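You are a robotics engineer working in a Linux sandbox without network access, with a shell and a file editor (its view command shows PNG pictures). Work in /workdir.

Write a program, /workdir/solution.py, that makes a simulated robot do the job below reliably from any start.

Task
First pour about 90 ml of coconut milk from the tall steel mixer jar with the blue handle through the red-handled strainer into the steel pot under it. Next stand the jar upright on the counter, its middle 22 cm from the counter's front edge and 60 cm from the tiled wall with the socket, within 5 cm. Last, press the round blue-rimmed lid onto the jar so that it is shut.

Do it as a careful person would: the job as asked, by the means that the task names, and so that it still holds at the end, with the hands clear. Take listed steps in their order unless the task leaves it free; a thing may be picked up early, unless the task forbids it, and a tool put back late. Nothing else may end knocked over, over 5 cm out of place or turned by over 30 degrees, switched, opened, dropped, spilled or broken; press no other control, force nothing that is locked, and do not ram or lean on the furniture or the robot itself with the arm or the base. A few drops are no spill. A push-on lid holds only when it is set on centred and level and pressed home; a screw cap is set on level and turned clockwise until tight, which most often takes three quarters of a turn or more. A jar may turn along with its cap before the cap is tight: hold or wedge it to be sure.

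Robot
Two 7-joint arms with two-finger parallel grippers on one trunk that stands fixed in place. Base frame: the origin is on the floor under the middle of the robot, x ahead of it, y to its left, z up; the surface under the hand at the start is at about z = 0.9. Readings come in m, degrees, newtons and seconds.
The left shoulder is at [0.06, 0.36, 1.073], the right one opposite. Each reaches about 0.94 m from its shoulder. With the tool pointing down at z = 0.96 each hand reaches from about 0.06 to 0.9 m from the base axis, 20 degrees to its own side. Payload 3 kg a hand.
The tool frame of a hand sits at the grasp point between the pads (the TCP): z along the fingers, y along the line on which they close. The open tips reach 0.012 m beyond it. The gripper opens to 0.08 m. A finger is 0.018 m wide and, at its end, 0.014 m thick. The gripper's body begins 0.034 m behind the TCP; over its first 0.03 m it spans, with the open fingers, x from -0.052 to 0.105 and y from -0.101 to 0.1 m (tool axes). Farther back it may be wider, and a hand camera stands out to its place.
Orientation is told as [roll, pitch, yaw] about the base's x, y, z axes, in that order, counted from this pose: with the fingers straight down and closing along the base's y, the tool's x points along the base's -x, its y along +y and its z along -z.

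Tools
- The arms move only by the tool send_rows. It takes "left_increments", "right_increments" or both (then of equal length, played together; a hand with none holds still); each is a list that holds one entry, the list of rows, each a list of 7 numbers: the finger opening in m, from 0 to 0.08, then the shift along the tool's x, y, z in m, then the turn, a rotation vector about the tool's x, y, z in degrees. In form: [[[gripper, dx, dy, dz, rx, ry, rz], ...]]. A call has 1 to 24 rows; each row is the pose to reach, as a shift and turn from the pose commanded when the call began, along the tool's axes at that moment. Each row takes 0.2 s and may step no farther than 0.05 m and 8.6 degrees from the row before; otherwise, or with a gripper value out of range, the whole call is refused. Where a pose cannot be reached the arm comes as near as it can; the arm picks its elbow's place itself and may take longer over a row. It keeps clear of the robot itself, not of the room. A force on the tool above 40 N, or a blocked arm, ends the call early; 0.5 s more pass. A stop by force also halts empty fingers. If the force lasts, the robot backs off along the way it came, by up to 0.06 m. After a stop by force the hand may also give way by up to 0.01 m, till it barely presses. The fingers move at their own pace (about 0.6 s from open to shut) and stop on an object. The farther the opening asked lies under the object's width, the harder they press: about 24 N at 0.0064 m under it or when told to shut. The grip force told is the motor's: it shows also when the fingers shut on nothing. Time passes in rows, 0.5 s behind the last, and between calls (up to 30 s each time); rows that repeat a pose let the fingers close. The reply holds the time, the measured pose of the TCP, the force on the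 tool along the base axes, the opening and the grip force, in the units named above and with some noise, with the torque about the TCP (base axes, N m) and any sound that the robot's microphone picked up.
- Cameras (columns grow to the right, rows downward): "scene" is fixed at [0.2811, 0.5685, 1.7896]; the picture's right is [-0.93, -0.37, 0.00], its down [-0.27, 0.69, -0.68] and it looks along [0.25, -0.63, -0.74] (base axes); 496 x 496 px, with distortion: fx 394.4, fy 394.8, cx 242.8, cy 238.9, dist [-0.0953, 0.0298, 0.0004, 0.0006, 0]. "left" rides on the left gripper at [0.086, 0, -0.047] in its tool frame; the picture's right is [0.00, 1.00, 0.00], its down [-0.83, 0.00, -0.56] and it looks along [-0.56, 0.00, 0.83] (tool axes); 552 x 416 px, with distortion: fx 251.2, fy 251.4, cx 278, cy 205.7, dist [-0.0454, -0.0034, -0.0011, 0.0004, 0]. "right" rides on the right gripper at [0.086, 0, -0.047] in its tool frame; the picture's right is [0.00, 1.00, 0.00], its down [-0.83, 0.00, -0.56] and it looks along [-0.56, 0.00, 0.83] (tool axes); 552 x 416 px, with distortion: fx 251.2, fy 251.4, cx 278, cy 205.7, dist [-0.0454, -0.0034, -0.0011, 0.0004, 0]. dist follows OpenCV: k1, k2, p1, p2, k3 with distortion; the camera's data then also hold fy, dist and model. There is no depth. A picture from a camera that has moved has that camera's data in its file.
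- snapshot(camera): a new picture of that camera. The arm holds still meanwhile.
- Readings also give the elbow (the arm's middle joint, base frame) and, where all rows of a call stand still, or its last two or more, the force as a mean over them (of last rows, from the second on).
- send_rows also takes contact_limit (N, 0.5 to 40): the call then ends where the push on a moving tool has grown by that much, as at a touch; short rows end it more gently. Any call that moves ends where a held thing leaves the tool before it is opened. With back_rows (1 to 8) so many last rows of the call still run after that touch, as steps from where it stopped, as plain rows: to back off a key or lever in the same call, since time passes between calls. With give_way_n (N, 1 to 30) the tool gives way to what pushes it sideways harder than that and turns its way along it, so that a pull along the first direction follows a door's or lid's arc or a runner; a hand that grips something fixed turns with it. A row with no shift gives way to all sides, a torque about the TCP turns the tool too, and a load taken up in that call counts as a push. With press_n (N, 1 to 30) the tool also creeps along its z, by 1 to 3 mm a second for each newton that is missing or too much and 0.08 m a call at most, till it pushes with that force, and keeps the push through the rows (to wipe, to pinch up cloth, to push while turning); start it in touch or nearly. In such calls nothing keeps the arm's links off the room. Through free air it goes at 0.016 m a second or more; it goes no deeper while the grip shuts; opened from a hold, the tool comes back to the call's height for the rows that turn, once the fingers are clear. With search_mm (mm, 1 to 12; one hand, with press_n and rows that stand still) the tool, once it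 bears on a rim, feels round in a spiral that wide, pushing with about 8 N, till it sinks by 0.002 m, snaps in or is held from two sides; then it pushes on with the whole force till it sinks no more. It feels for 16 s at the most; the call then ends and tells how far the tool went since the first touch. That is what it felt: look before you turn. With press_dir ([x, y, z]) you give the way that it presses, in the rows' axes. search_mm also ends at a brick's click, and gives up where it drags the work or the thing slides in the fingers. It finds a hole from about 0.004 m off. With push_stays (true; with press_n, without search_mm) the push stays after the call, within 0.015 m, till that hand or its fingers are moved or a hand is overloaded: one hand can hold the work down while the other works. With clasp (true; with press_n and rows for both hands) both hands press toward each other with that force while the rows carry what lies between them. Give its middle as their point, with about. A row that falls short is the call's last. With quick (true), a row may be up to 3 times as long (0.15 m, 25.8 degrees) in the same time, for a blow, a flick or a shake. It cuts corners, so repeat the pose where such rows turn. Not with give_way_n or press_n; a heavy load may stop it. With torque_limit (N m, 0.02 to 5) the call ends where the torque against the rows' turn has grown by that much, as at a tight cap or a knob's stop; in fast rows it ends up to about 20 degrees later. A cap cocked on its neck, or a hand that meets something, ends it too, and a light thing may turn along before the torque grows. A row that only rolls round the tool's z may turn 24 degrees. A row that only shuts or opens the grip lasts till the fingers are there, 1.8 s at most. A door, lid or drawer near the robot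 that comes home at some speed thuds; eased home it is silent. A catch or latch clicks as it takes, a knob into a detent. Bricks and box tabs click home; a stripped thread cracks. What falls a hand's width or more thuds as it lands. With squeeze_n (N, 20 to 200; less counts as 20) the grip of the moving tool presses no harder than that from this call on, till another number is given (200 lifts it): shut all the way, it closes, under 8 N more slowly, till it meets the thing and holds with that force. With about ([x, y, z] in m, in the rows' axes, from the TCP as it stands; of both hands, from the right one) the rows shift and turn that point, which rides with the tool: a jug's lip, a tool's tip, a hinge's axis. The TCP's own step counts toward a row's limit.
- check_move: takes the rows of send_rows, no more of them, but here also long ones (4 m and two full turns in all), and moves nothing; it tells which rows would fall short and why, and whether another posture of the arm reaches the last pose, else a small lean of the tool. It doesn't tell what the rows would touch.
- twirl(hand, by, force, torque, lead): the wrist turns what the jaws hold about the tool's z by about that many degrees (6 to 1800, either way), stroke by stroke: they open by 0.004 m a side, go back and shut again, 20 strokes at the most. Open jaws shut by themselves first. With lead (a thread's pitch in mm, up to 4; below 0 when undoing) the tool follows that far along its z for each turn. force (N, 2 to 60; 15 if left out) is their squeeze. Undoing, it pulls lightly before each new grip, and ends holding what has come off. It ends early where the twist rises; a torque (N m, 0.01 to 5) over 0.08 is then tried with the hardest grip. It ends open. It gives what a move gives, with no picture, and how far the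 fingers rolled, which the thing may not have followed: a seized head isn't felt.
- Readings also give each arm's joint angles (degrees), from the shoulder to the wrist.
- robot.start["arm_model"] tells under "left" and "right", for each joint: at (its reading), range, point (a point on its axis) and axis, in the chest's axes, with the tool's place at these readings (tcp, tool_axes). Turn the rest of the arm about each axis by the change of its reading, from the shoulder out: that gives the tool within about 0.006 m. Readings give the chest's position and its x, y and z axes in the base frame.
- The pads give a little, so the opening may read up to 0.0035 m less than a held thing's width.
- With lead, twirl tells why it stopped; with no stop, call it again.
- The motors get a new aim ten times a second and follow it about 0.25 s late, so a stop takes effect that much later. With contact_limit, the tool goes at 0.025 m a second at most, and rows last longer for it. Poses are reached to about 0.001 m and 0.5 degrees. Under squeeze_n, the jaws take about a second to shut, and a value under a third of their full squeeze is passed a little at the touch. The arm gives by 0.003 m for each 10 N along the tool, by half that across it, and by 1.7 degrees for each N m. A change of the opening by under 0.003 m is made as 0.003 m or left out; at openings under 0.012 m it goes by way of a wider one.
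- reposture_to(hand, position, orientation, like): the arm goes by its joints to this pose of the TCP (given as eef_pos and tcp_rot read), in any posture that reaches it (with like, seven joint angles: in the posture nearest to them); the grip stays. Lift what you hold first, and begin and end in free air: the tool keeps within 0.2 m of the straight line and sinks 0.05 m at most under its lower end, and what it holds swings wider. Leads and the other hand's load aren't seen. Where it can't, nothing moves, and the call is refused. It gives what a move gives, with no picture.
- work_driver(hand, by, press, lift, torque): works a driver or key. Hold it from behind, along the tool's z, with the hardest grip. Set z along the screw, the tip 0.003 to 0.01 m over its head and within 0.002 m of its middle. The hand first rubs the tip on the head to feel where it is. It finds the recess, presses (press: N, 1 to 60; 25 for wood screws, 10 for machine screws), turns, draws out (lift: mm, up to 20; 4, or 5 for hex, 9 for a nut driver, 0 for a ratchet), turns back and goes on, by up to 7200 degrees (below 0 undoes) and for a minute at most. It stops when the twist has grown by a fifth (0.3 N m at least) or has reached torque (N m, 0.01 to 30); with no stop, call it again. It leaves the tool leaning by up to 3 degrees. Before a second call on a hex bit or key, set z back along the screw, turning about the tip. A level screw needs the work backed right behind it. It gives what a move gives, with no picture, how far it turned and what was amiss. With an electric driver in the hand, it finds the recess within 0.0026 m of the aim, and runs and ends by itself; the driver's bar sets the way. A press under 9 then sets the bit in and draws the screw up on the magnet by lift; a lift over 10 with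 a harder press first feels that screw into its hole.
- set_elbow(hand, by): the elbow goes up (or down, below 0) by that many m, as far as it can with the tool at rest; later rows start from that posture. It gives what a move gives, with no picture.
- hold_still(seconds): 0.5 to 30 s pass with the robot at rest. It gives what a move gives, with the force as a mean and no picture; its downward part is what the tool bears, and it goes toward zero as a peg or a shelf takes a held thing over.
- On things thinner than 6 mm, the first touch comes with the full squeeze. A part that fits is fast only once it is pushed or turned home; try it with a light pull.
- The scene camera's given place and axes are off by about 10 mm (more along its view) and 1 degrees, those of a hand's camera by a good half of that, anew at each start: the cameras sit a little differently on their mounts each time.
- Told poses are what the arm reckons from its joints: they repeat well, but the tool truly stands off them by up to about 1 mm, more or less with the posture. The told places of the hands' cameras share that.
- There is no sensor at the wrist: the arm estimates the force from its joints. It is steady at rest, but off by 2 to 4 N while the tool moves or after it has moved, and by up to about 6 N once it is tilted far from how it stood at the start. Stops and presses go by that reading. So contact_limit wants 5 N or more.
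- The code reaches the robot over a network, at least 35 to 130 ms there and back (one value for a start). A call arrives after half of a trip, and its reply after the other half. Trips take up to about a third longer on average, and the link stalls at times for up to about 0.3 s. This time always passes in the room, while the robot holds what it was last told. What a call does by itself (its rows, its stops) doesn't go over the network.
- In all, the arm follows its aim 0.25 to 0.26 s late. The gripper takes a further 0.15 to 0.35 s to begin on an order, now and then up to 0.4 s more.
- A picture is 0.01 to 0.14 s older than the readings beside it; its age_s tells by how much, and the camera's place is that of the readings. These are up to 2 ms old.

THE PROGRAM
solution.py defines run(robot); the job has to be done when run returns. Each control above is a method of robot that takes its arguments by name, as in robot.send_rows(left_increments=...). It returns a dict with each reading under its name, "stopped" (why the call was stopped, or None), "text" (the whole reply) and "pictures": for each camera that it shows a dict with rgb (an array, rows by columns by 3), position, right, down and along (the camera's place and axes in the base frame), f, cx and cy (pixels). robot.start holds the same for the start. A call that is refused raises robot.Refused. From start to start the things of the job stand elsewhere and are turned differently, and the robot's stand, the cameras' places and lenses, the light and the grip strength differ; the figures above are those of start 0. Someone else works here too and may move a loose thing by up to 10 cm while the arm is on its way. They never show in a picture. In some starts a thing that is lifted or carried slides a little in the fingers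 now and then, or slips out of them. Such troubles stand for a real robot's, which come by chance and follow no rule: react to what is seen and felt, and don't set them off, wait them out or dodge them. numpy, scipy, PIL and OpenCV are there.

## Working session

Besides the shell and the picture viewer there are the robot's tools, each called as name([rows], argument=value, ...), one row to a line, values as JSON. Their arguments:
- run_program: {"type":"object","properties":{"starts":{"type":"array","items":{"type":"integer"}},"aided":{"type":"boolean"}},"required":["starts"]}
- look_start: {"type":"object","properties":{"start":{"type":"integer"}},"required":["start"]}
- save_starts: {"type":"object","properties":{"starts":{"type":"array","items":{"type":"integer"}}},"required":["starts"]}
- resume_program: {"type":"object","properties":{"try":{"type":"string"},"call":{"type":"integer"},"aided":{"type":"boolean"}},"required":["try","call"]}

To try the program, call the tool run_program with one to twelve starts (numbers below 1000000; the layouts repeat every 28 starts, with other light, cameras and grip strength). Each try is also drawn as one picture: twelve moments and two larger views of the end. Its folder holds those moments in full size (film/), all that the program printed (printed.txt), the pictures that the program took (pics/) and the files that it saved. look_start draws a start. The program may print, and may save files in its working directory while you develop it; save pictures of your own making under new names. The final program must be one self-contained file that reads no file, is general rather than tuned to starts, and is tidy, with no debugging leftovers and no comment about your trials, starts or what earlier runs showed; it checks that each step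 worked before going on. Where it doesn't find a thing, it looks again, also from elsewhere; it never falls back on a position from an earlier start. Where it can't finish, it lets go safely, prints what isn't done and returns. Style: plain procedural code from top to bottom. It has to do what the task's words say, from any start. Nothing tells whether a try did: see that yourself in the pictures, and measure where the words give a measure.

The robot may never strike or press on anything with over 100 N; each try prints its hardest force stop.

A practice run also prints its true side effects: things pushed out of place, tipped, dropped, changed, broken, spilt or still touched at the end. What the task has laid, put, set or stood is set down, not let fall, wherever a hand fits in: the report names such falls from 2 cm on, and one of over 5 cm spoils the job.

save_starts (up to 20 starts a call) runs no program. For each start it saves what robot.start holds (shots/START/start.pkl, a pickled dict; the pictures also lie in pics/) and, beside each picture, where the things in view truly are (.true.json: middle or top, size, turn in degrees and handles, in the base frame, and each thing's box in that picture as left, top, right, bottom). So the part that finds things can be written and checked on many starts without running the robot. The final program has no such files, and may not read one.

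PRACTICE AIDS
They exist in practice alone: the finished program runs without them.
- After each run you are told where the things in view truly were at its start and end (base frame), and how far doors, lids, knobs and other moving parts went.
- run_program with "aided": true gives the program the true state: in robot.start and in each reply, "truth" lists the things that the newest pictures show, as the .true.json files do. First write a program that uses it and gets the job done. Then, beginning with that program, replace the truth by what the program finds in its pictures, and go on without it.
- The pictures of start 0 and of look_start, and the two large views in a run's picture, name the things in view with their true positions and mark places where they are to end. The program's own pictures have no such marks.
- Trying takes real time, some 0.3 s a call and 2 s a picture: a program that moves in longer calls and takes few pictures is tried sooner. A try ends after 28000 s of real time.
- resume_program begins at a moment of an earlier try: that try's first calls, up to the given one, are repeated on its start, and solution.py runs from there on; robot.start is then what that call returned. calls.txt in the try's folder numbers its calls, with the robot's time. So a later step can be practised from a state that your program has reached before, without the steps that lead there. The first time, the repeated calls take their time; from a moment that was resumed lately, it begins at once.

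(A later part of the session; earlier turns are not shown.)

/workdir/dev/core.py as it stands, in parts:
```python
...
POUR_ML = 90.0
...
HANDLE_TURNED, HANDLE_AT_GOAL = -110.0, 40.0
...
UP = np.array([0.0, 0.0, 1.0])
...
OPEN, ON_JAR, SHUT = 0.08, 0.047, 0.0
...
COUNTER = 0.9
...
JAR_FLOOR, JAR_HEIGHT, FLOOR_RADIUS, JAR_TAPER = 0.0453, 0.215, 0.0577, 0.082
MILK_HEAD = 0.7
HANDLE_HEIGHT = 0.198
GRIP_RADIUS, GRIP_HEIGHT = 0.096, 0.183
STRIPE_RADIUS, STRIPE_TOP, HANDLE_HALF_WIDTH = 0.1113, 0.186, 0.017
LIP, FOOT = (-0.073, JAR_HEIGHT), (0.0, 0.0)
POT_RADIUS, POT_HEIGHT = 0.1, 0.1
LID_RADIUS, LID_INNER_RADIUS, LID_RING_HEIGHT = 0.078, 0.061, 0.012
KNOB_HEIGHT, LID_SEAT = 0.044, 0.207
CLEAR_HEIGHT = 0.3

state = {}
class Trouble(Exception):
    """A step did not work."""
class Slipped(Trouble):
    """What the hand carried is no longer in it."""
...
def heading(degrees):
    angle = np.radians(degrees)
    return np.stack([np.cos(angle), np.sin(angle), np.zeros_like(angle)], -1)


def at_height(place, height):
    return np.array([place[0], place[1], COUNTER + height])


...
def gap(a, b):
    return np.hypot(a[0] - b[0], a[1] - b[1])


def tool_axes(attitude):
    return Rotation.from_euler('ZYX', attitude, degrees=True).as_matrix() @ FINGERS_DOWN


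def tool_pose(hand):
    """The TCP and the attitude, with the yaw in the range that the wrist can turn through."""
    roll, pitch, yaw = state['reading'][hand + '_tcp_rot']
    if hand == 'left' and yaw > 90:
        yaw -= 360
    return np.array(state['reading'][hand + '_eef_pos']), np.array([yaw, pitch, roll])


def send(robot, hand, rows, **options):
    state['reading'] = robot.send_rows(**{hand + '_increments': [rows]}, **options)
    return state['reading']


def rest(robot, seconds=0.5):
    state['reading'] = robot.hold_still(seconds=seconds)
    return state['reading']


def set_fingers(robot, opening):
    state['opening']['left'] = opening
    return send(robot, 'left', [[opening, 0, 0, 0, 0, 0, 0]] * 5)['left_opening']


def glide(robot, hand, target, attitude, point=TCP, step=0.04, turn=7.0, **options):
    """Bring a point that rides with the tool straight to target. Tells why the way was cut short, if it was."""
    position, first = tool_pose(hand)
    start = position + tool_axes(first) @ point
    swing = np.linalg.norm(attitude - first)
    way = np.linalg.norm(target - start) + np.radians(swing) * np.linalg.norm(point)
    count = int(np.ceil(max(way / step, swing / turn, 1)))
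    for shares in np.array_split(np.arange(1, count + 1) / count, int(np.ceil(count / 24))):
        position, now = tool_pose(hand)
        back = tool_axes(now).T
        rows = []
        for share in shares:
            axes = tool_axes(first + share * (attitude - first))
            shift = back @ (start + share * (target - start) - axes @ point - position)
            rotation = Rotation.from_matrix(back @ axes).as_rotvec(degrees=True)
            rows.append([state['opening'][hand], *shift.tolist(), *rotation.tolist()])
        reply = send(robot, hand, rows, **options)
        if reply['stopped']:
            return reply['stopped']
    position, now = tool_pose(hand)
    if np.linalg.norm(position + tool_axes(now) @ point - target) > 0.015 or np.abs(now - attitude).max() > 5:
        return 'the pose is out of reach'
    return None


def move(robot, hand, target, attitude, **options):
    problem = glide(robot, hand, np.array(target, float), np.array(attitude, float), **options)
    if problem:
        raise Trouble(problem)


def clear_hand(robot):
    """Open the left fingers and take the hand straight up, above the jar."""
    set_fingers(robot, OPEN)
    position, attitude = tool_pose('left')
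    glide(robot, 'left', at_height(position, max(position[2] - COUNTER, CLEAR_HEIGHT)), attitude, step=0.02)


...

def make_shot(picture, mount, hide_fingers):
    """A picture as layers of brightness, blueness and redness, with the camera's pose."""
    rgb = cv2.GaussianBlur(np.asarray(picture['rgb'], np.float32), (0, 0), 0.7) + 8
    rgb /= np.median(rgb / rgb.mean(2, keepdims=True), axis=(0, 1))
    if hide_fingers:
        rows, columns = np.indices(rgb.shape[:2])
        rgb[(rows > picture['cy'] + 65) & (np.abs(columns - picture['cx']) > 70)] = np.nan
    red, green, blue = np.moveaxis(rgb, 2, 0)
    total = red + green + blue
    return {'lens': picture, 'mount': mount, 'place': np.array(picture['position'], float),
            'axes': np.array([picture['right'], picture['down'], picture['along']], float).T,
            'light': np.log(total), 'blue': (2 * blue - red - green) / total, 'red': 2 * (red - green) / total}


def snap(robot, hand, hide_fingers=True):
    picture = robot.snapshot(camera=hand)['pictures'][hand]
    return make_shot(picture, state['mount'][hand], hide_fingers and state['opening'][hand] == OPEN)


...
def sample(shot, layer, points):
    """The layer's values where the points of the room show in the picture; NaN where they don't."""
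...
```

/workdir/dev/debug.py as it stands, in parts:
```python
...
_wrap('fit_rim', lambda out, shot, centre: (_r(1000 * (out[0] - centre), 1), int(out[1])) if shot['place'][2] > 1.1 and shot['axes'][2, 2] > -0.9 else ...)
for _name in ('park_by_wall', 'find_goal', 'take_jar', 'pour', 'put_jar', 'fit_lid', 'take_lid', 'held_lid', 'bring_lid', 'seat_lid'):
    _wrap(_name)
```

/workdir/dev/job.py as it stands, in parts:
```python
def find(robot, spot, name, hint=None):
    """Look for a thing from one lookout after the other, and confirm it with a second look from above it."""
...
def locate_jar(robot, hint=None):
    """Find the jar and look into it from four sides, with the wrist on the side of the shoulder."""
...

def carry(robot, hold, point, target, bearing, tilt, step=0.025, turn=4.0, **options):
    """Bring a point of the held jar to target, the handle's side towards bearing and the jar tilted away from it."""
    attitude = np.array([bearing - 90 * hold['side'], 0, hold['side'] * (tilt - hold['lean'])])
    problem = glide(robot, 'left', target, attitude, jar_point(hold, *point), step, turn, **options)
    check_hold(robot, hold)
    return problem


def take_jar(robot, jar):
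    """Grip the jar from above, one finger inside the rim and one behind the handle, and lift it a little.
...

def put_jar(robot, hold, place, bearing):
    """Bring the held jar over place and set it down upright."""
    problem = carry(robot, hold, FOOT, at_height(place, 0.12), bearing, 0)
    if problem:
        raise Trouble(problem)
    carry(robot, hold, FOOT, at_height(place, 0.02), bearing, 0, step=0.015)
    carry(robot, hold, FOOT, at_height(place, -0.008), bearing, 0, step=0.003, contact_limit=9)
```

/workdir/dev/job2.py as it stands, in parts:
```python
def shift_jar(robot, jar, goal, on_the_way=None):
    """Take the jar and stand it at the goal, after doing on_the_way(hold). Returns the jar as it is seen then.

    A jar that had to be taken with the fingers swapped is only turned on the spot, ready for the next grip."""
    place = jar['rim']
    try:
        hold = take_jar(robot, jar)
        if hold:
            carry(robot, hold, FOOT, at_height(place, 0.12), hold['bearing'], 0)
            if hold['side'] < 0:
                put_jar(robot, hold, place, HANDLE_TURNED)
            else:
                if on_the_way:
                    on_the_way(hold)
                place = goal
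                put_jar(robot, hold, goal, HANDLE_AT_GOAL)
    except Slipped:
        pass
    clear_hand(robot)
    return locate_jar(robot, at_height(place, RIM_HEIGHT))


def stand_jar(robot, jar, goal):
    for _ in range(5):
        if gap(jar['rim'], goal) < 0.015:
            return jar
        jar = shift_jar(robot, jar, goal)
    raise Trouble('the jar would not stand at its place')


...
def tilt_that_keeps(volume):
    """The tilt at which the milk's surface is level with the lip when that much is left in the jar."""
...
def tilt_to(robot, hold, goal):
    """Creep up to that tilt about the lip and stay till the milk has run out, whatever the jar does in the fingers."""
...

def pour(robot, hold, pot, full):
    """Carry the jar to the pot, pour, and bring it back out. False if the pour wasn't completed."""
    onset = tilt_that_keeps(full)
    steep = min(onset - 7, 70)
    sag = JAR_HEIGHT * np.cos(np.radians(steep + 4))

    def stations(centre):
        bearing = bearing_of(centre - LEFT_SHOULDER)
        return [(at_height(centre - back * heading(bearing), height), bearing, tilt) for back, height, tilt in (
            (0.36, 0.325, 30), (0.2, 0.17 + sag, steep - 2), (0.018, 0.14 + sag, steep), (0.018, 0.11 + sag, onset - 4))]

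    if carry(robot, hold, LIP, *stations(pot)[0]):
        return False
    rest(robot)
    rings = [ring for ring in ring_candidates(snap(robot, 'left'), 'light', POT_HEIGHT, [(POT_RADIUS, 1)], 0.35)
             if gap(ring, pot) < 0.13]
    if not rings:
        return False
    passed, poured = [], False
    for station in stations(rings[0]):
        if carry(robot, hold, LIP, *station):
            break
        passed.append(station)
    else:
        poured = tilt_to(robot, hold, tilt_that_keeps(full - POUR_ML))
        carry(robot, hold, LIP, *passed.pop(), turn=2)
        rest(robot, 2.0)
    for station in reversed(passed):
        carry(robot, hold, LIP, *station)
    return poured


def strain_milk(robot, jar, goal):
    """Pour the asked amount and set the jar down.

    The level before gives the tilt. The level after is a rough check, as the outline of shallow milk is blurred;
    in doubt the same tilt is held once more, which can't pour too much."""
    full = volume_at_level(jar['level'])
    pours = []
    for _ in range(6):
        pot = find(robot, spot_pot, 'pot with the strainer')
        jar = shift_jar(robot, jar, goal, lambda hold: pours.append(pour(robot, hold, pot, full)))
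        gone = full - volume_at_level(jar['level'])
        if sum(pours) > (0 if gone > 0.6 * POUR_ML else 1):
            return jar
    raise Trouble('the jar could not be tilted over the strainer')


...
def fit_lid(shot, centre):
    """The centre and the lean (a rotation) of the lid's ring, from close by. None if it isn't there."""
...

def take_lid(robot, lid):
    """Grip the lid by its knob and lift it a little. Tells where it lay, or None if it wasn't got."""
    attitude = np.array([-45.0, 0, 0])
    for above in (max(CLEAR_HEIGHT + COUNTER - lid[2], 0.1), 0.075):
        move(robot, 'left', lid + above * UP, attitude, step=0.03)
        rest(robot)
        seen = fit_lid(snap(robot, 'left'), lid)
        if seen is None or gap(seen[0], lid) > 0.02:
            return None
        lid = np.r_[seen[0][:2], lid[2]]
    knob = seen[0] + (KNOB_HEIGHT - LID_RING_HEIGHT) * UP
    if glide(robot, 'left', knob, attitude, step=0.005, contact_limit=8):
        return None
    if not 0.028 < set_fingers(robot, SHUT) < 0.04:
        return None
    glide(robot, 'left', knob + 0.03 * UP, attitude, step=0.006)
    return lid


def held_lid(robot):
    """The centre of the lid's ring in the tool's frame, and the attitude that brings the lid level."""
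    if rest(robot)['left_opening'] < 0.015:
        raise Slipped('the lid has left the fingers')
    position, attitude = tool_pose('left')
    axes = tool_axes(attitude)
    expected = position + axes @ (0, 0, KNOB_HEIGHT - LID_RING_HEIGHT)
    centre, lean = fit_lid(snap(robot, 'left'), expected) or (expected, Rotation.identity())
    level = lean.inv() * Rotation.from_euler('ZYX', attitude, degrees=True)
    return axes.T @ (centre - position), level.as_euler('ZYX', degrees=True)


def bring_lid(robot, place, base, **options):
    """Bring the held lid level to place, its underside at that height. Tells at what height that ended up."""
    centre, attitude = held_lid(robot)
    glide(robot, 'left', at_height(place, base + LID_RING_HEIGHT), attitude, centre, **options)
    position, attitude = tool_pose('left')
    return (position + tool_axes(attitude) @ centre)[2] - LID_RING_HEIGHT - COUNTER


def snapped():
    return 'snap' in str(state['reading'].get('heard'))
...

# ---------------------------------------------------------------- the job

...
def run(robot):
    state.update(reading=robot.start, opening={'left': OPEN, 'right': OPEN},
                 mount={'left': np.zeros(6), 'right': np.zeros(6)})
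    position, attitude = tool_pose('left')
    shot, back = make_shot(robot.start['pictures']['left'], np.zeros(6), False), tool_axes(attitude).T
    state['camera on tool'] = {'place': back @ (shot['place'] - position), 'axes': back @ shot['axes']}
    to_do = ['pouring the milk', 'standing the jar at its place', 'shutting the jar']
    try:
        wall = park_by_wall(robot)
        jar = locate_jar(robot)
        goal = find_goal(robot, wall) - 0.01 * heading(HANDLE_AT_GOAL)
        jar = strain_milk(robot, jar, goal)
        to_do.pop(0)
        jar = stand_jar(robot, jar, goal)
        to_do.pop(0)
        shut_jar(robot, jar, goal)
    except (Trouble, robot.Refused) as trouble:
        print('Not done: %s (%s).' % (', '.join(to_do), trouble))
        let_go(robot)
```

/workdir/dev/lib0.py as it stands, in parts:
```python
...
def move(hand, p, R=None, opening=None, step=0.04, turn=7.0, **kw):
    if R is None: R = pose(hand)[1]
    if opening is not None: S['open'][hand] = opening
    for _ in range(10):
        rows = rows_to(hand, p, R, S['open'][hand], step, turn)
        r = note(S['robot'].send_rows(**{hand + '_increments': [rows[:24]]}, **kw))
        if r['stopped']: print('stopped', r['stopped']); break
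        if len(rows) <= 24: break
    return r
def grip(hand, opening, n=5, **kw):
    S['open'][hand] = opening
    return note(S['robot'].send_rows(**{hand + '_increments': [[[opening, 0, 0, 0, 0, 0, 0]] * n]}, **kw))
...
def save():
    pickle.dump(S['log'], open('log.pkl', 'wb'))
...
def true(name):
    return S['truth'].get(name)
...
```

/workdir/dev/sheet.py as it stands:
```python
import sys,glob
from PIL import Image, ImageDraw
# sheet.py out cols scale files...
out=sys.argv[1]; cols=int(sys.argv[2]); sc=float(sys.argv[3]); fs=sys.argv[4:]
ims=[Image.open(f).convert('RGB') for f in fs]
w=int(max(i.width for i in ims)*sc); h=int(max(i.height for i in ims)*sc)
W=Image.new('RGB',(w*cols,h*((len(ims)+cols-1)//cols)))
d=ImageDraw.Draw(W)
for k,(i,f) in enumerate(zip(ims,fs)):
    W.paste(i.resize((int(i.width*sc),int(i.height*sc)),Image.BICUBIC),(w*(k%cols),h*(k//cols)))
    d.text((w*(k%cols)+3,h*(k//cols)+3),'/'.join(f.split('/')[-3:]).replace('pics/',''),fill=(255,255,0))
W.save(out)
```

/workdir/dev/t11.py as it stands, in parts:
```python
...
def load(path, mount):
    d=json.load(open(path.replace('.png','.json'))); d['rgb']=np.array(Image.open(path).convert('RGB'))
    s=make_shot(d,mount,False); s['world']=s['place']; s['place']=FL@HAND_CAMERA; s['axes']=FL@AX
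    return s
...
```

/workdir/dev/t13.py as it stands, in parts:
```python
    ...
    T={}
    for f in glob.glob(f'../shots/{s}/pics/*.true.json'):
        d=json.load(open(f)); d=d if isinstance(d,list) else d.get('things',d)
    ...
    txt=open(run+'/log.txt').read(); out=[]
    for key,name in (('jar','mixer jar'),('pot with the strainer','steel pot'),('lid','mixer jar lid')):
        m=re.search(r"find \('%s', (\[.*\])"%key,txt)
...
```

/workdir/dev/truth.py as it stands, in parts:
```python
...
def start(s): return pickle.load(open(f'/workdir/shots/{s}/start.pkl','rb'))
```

```bash
cd /workdir; python - <<'EOF'
import re,glob
out=[];o0=[]
for run in sorted(glob.glob('runs/019_start*')+glob.glob('runs/020_start*')):
    T=[];S=[]
    for l in open(run+'/log.txt'):
        m=re.match(r'(\d+) read_stripe .*, ([-\d.]+)\]\)$',l.strip())
        if m: T.append((int(m[1]),float(m[2])))
    for f in sorted(glob.glob(run+'/film/*.png')):
        t=int(re.search(r'_(\d+)s',f)[1])
        a=[r for tt,r in T if t-3<=tt<=t+3]
        if a and min(a)>69: out.append(f)
        if a and 22<min(a) and max(a)<33: o0.append(f)
print(len(out),len(o0))
open('/tmp/l1','w').write(' '.join(out)); open('/tmp/l0','w').write(' '.join(o0))
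EOF
cat /tmp/l1; echo; cat /tmp/l0; python dev/sheet.py /tmp/a.png 4 0.7 $(cat /tmp/l1 | tr ' ' '\n' | awk -F/ '!s[$2]++' | head -8) $(cat /tmp/l0 | tr ' ' '\n' | head -4)
```

```text
20 7
runs/019_start19/film/07_90s.png runs/019_start19/film/08_104s.png runs/019_start22/film/08_417s.png runs/019_start22/film/09_521s.png runs/019_start26/film/08_392s.png runs/019_start26/film/09_490s.png runs/019_start7/film/09_517s.png runs/020_start10/film/04_92s.png runs/020_start13/film/05_106s.png runs/020_start16/film/04_94s.png runs/020_start16/film/07_191s.png runs/020_start19/film/04_95s.png runs/020_start2/film/04_97s.png runs/020_start2/film/07_211s.png runs/020_start21/film/03_88s.png runs/020_start21/film/06_210s.png runs/020_start4/film/06_171s.png runs/020_start4/film/08_267s.png runs/020_start9/film/06_173s.png runs/020_start9/film/08_274s.png
runs/020_start10/film/03_71s.png runs/020_start10/film/07_186s.png runs/020_start10/film/09_299s.png runs/020_start16/film/03_70s.png runs/020_start19/film/03_69s.png runs/020_start2/film/09_319s.png runs/020_start9/film/05_136s.png
```

View /tmp/a.png

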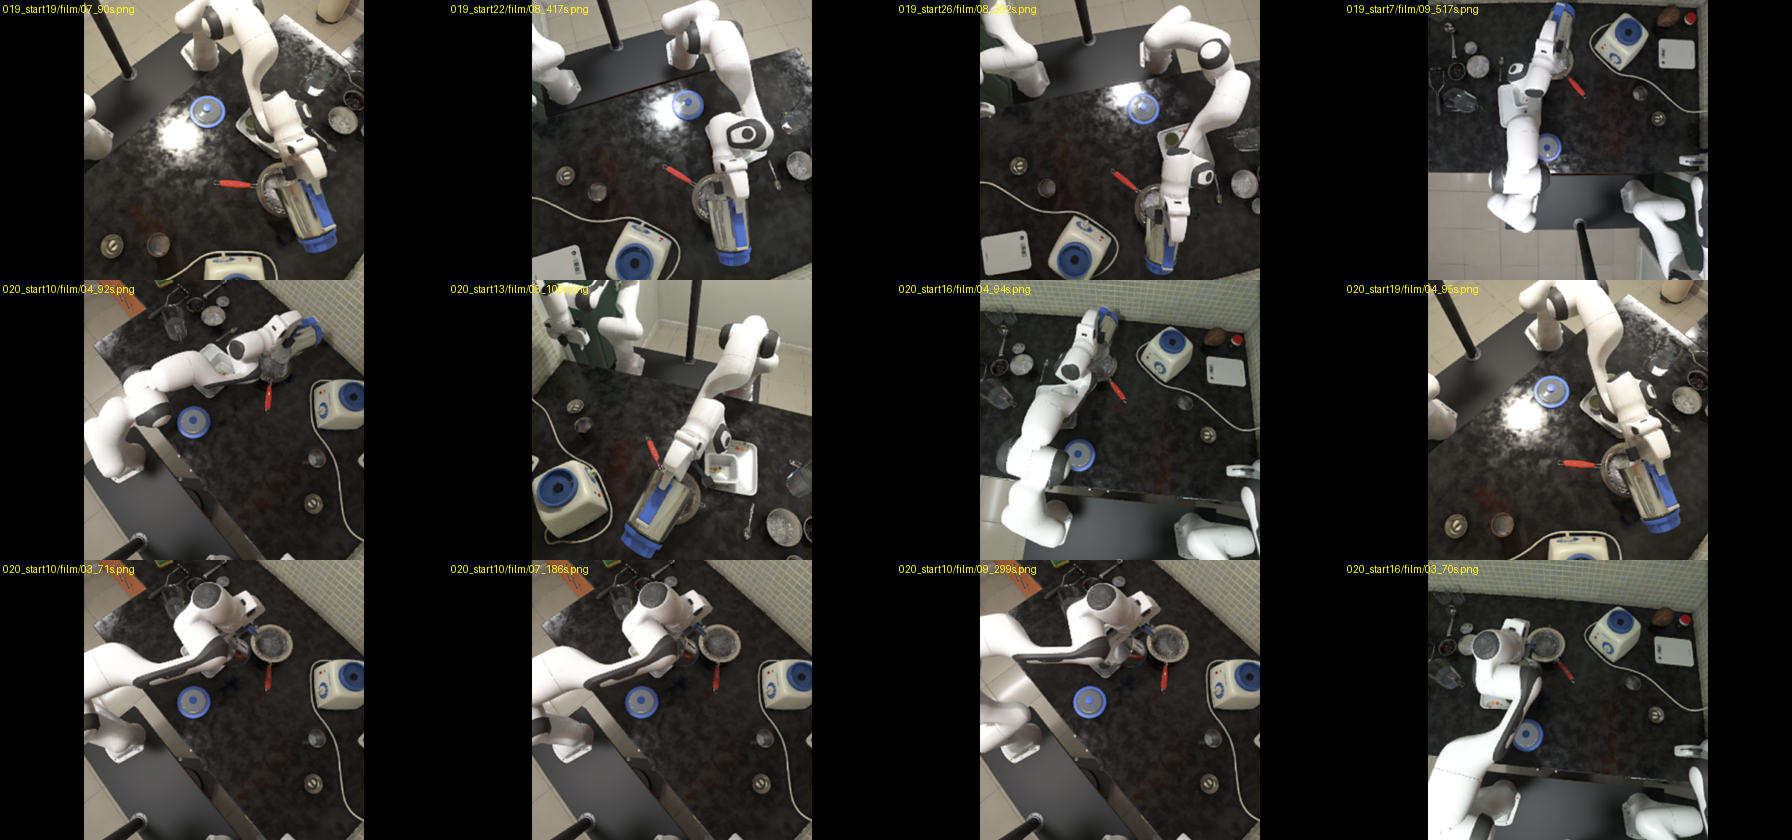

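```bash
cd /workdir/dev; cat > t14.py <<'EOF'
import re, glob, json, numpy as np
exec(open('core.py').read())
from PIL import Image
def red(path, lens, pot):
    im=np.array(Image.open(path).convert('RGB'))
    if im.shape[0]!=lens['H']: im=cv2.resize(im,(lens['W'],lens['H']),interpolation=cv2.INTER_LINEAR)
    grid = pot + np.mgrid[-0.3:0.3:0.004, -0.3:0.3:0.004, 0:1].T[0]
    return np.nan_to_num(sample(make_shot(dict(lens,rgb=im),np.zeros(6),False),'red',grid))
ims=[]
for s in range(28):
    f=f'../shots/{s}/pics/000_scene.png'
    lens=json.load(open(f.replace('.png','.json'))); lens['W'],lens['H']=Image.open(f).size
    T={t['name']:t for t in json.load(open(f.replace('.png','.true.json')))}
    pot=at_height(T['steel pot']['centre'],0.1) if 'steel pot' in T else np.array([0.82,0.14,1.0])
    r=red(f,lens,pot); ims.append((r*255).clip(0,255).astype(np.uint8))
    out=[]
    for g in open('/tmp/l1').read().split()+open('/tmp/l0').read().split():
        if f'_start{s}/' in g:
            a=red('../'+g.replace(g.split('/')[-1],'00_0s.png'),lens,pot)>0.6; n=red('../'+g,lens,pot)>0.6
            out.append((int(a.sum()),int(n.sum()),int((n&~ndimage.binary_dilation(a,iterations=3)).sum())))
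    print(s,lens['position'],(r>0.6).sum(),(r>0.4).sum(),out)
Image.fromarray(np.vstack([np.hstack(ims[i:i+7]) for i in range(0,28,7)])).save('/tmp/a.png')
EOF
python t14.py
```

```text
Traceback (most recent call last):
  File "/workdir/dev/t14.py", line 13, in <module>
    T={t['name']:t for t in json.load(open(f.replace('.png','.true.json')))}
       ~^^^^^^^^
TypeError: string indices must be integers, not 'str'
```

View /tmp/a.png

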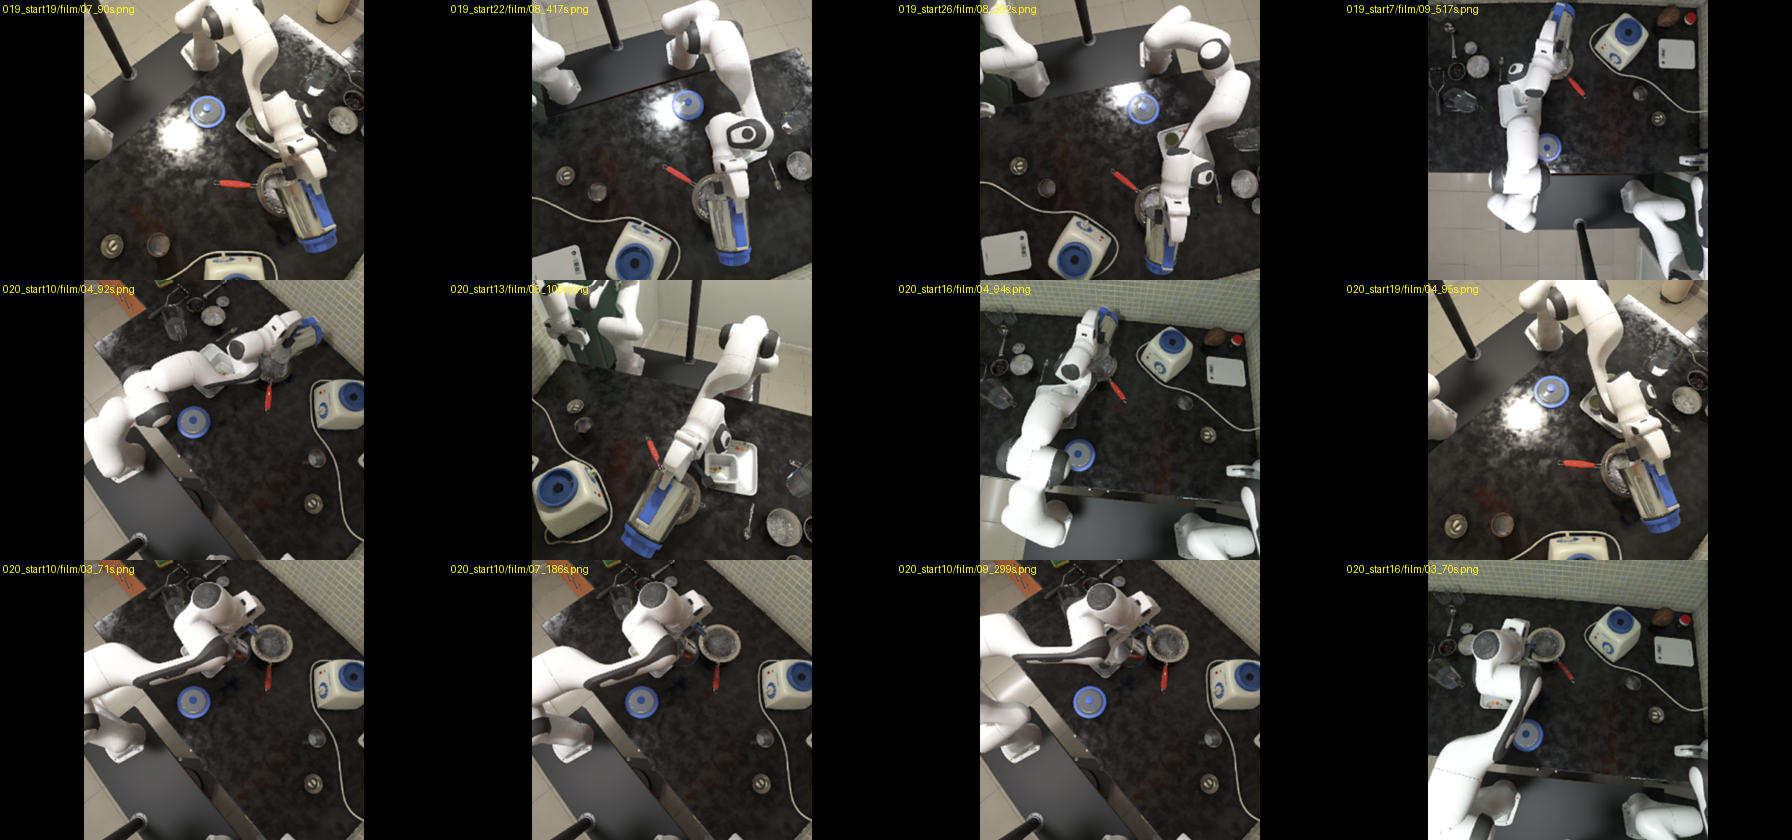

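```bash
cd /workdir/dev; sed -i "s/json.load(open(f.replace('.png','.true.json')))}/json.load(open(f.replace('.png','.true.json')))['things']}/" t14.py; python t14.py
```

```text
0 [0.2811, 0.5685, 1.7896] 140 213 []
1 [0.4245, 0.1237, 2.0182] 107 210 []
2 [0.3339, 0.0346, 2.0064] 83 189 [(73, 89, 0), (73, 90, 0), (73, 71, 2)]
3 [1.0032, -0.3712, 1.7604] 48 196 []
4 [1.0194, 0.0447, 1.8597] 0 39 [(0, 0, 0), (0, 0, 0)]
5 [0.2288, -0.0359, 1.9734] 99 188 []
6 [0.1766, 0.8042, 2.0959] 13 47 []
7 [0.4407, 0.1229, 2.018] 131 219 [(85, 94, 0)]
8 [0.2497, 0.0553, 1.9788] 79 191 []
9 [0.9544, 0.3163, 1.8414] 89 192 [(62, 24, 0), (62, 23, 0), (62, 80, 0)]
10 [0.3099, -0.0407, 1.9799] 83 180 [(76, 83, 0), (76, 61, 11), (76, 59, 12), (76, 78, 3)]
11 [0.4463, 0.7295, 2.1501] 12 53 []
12 [0.7584, 0.1157, 1.9874] 74 175 []
13 [1.0302, 0.2064, 1.8373] 36 175 [(29, 23, 0)]
14 [0.5752, 0.1111, 2.0192] 113 210 []
15 [1.0078, -0.1411, 1.8425] 11 58 []
16 [0.2306, 0.0719, 1.9741] 99 196 [(72, 75, 0), (72, 73, 0), (72, 32, 0)]
17 [0.7556, -0.0489, 1.9959] 62 196 []
18 [0.2631, 0.1248, 1.985] 119 207 []
19 [0.7581, -0.2242, 1.9709] 65 163 [(51, 65, 0), (51, 66, 0), (51, 65, 0), (51, 61, 0)]
20 [0.6712, 0.1409, 2.0195] 85 188 []
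21 [0.1931, 0.0788, 1.9599] 118 211 [(68, 86, 0), (68, 84, 0)]
22 [0.8182, 0.0167, 1.9775] 60 173 [(48, 56, 0), (48, 57, 0)]
23 [0.7819, -0.0777, 1.9603] 57 175 []
24 [0.3502, 0.0161, 2.0129] 116 210 []
25 [0.1023, 0.6582, 2.125] 53 102 []
26 [0.6403, 0.0232, 2.0137] 89 184 [(78, 83, 0), (78, 83, 0)]
27 [0.6089, 0.1199, 2.0155] 85 182 []
```

View /tmp/a.png

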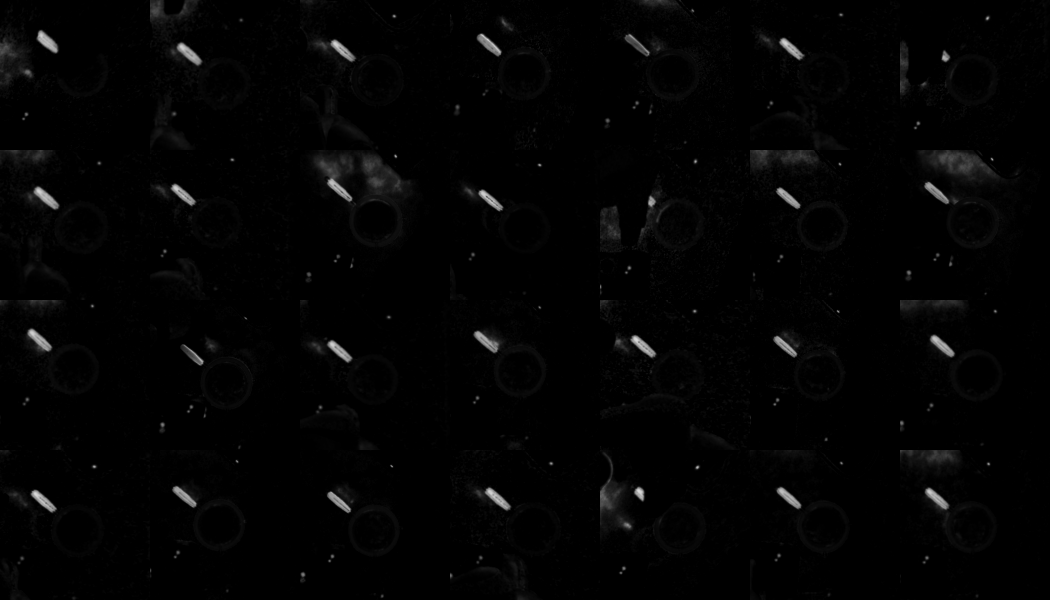

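```bash
cd /workdir/dev; mkdir -p old/v20; cp core.py job.py job2.py debug.py old/v20/; python - <<'EOF'
import re
def sub(path, old, new):
    s=open(path).read(); assert s.count(old)==1,(path,old,s.count(old)); open(path,'w').write(s.replace(old,new))
sub('core.py','MILK_HEAD = 0.7','MILK_HEAD = 0.6')
sub('core.py','GRIP_RADIUS, GRIP_HEIGHT = 0.096, 0.183\n','GRIP_RADIUS, GRIP_HEIGHT = 0.096, 0.183\nSAFE_SLIDE, MOST_SLIDE = 0.010, 0.021\n')
sub('core.py','KNOB_HEIGHT, LID_SEAT = 0.044, 0.207\n','KNOB_HEIGHT, LID_SEAT = 0.044, 0.207\nLID_ATTITUDE = np.array([-45.0, 0.0, 0.0])\n')
sub('job.py','''def carry(robot,''','''def slide(hold):
    """How far the jar has slid out of the fingers."""
    return hold['stripe'][1] + STRIPE_TOP - GRIP_HEIGHT


def carry(robot,''')
sub('job.py','''def put_jar(robot, hold, place, bearing):
    """Bring the held jar over place and set it down upright."""
    problem = carry(robot, hold, FOOT, at_height(place, 0.12), bearing, 0)
    if problem:
        raise Trouble(problem)
    carry(robot, hold, FOOT, at_height(place, 0.02), bearing, 0, step=0.015)
    carry(robot, hold, FOOT, at_height(place, -0.008), bearing, 0, step=0.003, contact_limit=9)
''','''def lower_jar(robot, hold, place, bearing):
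    carry(robot, hold, FOOT, at_height(place, 0.02), bearing, 0, step=0.015)
    carry(robot, hold, FOOT, at_height(place, -0.008), bearing, 0, step=0.003, contact_limit=9)


def put_jar(robot, hold, place, bearing):
    """Bring the held jar over place and set it down upright."""
    problem = carry(robot, hold, FOOT, at_height(place, 0.12), bearing, 0)
    if problem:
        raise Trouble(problem)
    lower_jar(robot, hold, place, bearing)
''')
sub('job2.py','''    A jar that had to be taken with the fingers swapped is only turned on the spot, ready for the next grip."""
    place = jar['rim']
    try:
        hold = take_jar(robot, jar)
        if hold:
            carry(robot, hold, FOOT, at_height(place, 0.12), hold['bearing'], 0)
            if hold['side'] < 0:
                put_jar(robot, hold, place, HANDLE_TURNED)
''','''    A jar that slides as it is lifted is set down again, and one that had to be taken with the fingers swapped
    is only turned on the spot, both ready for the next grip."""
    place = jar['rim']
    try:
        hold = take_jar(robot, jar)
        if hold:
            if slide(hold) < SAFE_SLIDE:
                carry(robot, hold, FOOT, at_height(place, 0.12), hold['bearing'], 0)
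            if slide(hold) >= SAFE_SLIDE:
                lower_jar(robot, hold, place, hold['bearing'])
            elif hold['side'] < 0:
                put_jar(robot, hold, place, HANDLE_TURNED)
''')
sub('job2.py','''    for _ in range(5):
        if gap(jar['rim'], goal) < 0.015:''','''    for _ in range(8):
        if gap(jar['rim'], goal) < 0.015:''')
sub('job2.py','''def pour(robot, hold, pot, full):''','''def strainer_moved(robot, pot):
    """Whether the scene camera now shows the strainer's red handle where it has not shown it before."""
    state['scenes'].append(make_shot(robot.snapshot(camera='scene')['pictures']['scene']))
    grid = pot + np.mgrid[-0.3:0.3:0.004, -0.3:0.3:0.004, 0:1].T[0]
    *before, now = (sample(shot, 'red', grid) > 0.4 for shot in state['scenes'])
    return np.sum(now & ~ndimage.binary_dilation(np.any(before, 0), iterations=3)) > 70


def pour(robot, hold, pot, full):''')
sub('job2.py','''    if carry(robot, hold, LIP, *stations(pot)[0]):
        return False
    rest(robot)
''','''    if carry(robot, hold, LIP, *stations(pot)[0]) or slide(hold) > SAFE_SLIDE:
        return False
    strainer_moved(robot, pot)
    rest(robot)
''')
sub('job2.py','''        if carry(robot, hold, LIP, *station):
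            break
        passed.append(station)
    else:
        poured = tilt_to(robot, hold, tilt_that_keeps(full - POUR_ML))
''','''        if carry(robot, hold, LIP, *station) or slide(hold) > MOST_SLIDE:
            break
        passed.append(station)
    else:
        poured = not strainer_moved(robot, pot) and tilt_to(robot, hold, tilt_that_keeps(full - POUR_ML))
''')
sub('job2.py','''    for _ in range(6):
        pot = find''','''    for _ in range(10):
        pot = find''')
sub('job2.py','gone > 0.6 * POUR_ML','gone > 0.3 * POUR_ML')
sub('core.py','def make_shot(picture, mount, hide_fingers):','def make_shot(picture, mount=(0.0,) * 6, hide_fingers=False):')
s=open('job2.py').read()
a=s.index('def take_lid'); b=s.index('# ---------------------------------------------------------------- the job')
s=s[:a]+'''def take_lid(robot, lid):
    """Grip the lid by its knob and lift it a little. False if it wasn't got."""
    for above in (max(CLEAR_HEIGHT + COUNTER - lid[2], 0.1), 0.075):
        move(robot, 'left', lid + above * UP, LID_ATTITUDE, step=0.03)
        rest(robot)
        seen = fit_lid(snap(robot, 'left'), lid)
        if seen is None or gap(seen[0], lid) > 0.02:
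            return False
        lid = np.r_[seen[0][:2], lid[2]]
    knob = seen[0] + (KNOB_HEIGHT - LID_RING_HEIGHT) * UP
    if glide(robot, 'left', knob, LID_ATTITUDE, step=0.005, contact_limit=8):
        return False
    if not 0.028 < set_fingers(robot, SHUT) < 0.04:
        return False
    glide(robot, 'left', knob + 0.03 * UP, LID_ATTITUDE, step=0.006)
    return True


def held_lid(robot):
    """The centre of the lid's ring in the tool's frame, and the attitude that brings the lid level.

    The fingers centre the knob better than a picture can, so the lid counts as centred unless it has clearly slid."""
    if rest(robot)['left_opening'] < 0.015:
        raise Slipped('the lid has left the fingers')
    position, attitude = tool_pose('left')
    axes = tool_axes(attitude)
    expected = position + axes @ (0, 0, KNOB_HEIGHT - LID_RING_HEIGHT)
    seen, lean = fit_lid(snap(robot, 'left'), expected) or (expected, Rotation.identity())
    centre = axes.T @ (seen - position)
    level = (lean.inv() * Rotation.from_euler('ZYX', attitude, degrees=True)).as_euler('ZYX', degrees=True)
    if np.hypot(*centre[:2]) < 0.003 and np.hypot(*level[1:]) < 2.8:
        return centre * UP, LID_ATTITUDE
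    return centre, level


def bring_lid(robot, place, base, **options):
    """Bring the held lid level to place, its underside at that height. Tells at what height that ended up."""
    centre, attitude = held_lid(robot)
    glide(robot, 'left', at_height(place, base + LID_RING_HEIGHT), attitude, centre, **options)
    position, attitude = tool_pose('left')
    return (position + tool_axes(attitude) @ centre)[2] - LID_RING_HEIGHT - COUNTER


def snapped():
    return 'snap' in str(state['reading'].get('heard'))


def seat_lid(robot, rim):
    """Set the held lid into the jar's mouth and push it home. Till it is heard to snap, try again slightly aside."""
    bring_lid(robot, rim, LID_SEAT + 0.05, step=0.03)
    for place in (rim, *(rim + 0.002 * heading(np.array([90.0, 0.0, 270.0, 180.0])))):
        bring_lid(robot, place, LID_SEAT + 0.018, step=0.01)
        base = bring_lid(robot, place, LID_SEAT - 0.008, step=0.002, contact_limit=6)
        if state['reading']['stopped'] and abs(base - LID_SEAT) < 0.006:
            down = (tool_axes(tool_pose('left')[1]).T @ -UP).tolist()
            for force in (12, 22, 30):
                if not snapped():
                    send(robot, 'left', [[SHUT, 0, 0, 0, 0, 0, 0]] * 10, press_n=force, press_dir=down)
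        if snapped():
            return True
    return False


def put_lid_on(robot, lid, rim, free):
    """Take the lid and press it onto the jar. A lid that doesn't snap is laid down at the free place."""
    try:
        if take_lid(robot, lid):
            bring_lid(robot, lid, LID_SEAT + 0.05, step=0.03)
            if seat_lid(robot, rim):
                return True
            bring_lid(robot, rim, LID_SEAT + 0.05, step=0.01)
            bring_lid(robot, free, LID_SEAT + 0.05, step=0.03)
            bring_lid(robot, free, -0.005, step=0.005, contact_limit=8)
    except Slipped:
        pass
    return False


def shut_jar(robot, jar, goal):
    lid = free = find(robot, spot_lid, 'lid')
    for _ in range(6):
        shut = put_lid_on(robot, lid, jar['rim'], free)
        clear_hand(robot)
        lid = find(robot, spot_lid, 'lid', jar['rim'] if shut else lid)
        on_jar = lid[2] > COUNTER + LID_SEAT
        if shut and on_jar and gap(lid, goal) < 0.03:
            return
        if shut:
            raise Trouble('the shut jar is not seen at its place')
        if not on_jar:
            free, jar = lid, stand_jar(robot, locate_jar(robot, jar['rim']), goal)
    raise Trouble('the lid would not snap on')


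'''+s[b:]
open('job2.py','w').write(s)
sub('job2.py','''                 mount={'left': np.zeros(6), 'right': np.zeros(6)})
    position, attitude = tool_pose('left')
    shot, back = make_shot(robot.start['pictures']['left'], np.zeros(6), False), tool_axes(attitude).T''','''                 mount={'left': np.zeros(6), 'right': np.zeros(6)}, scenes=[make_shot(robot.start['pictures']['scene'])])
    position, attitude = tool_pose('left')
    shot, back = make_shot(robot.start['pictures']['left']), tool_axes(attitude).T''')
sub('debug.py',"'put_jar', 'fit_lid'","'lower_jar', 'strainer_moved', 'fit_lid'")
EOF
cd ..; cat dev/core.py dev/job.py dev/job2.py dev/debug.py > solution.py; python -c "import solution"; rm -f log.txt; python -m pyflakes solution.py 2>&1 | head; awk 'length>122 {print FILENAME": "FNR": "length}' dev/core.py dev/job.py dev/job2.py
```

```text
python3.13: No module named pyflakes
dev/core.py: 280: 124
dev/job.py: 72: 123
dev/job.py: 74: 124
```

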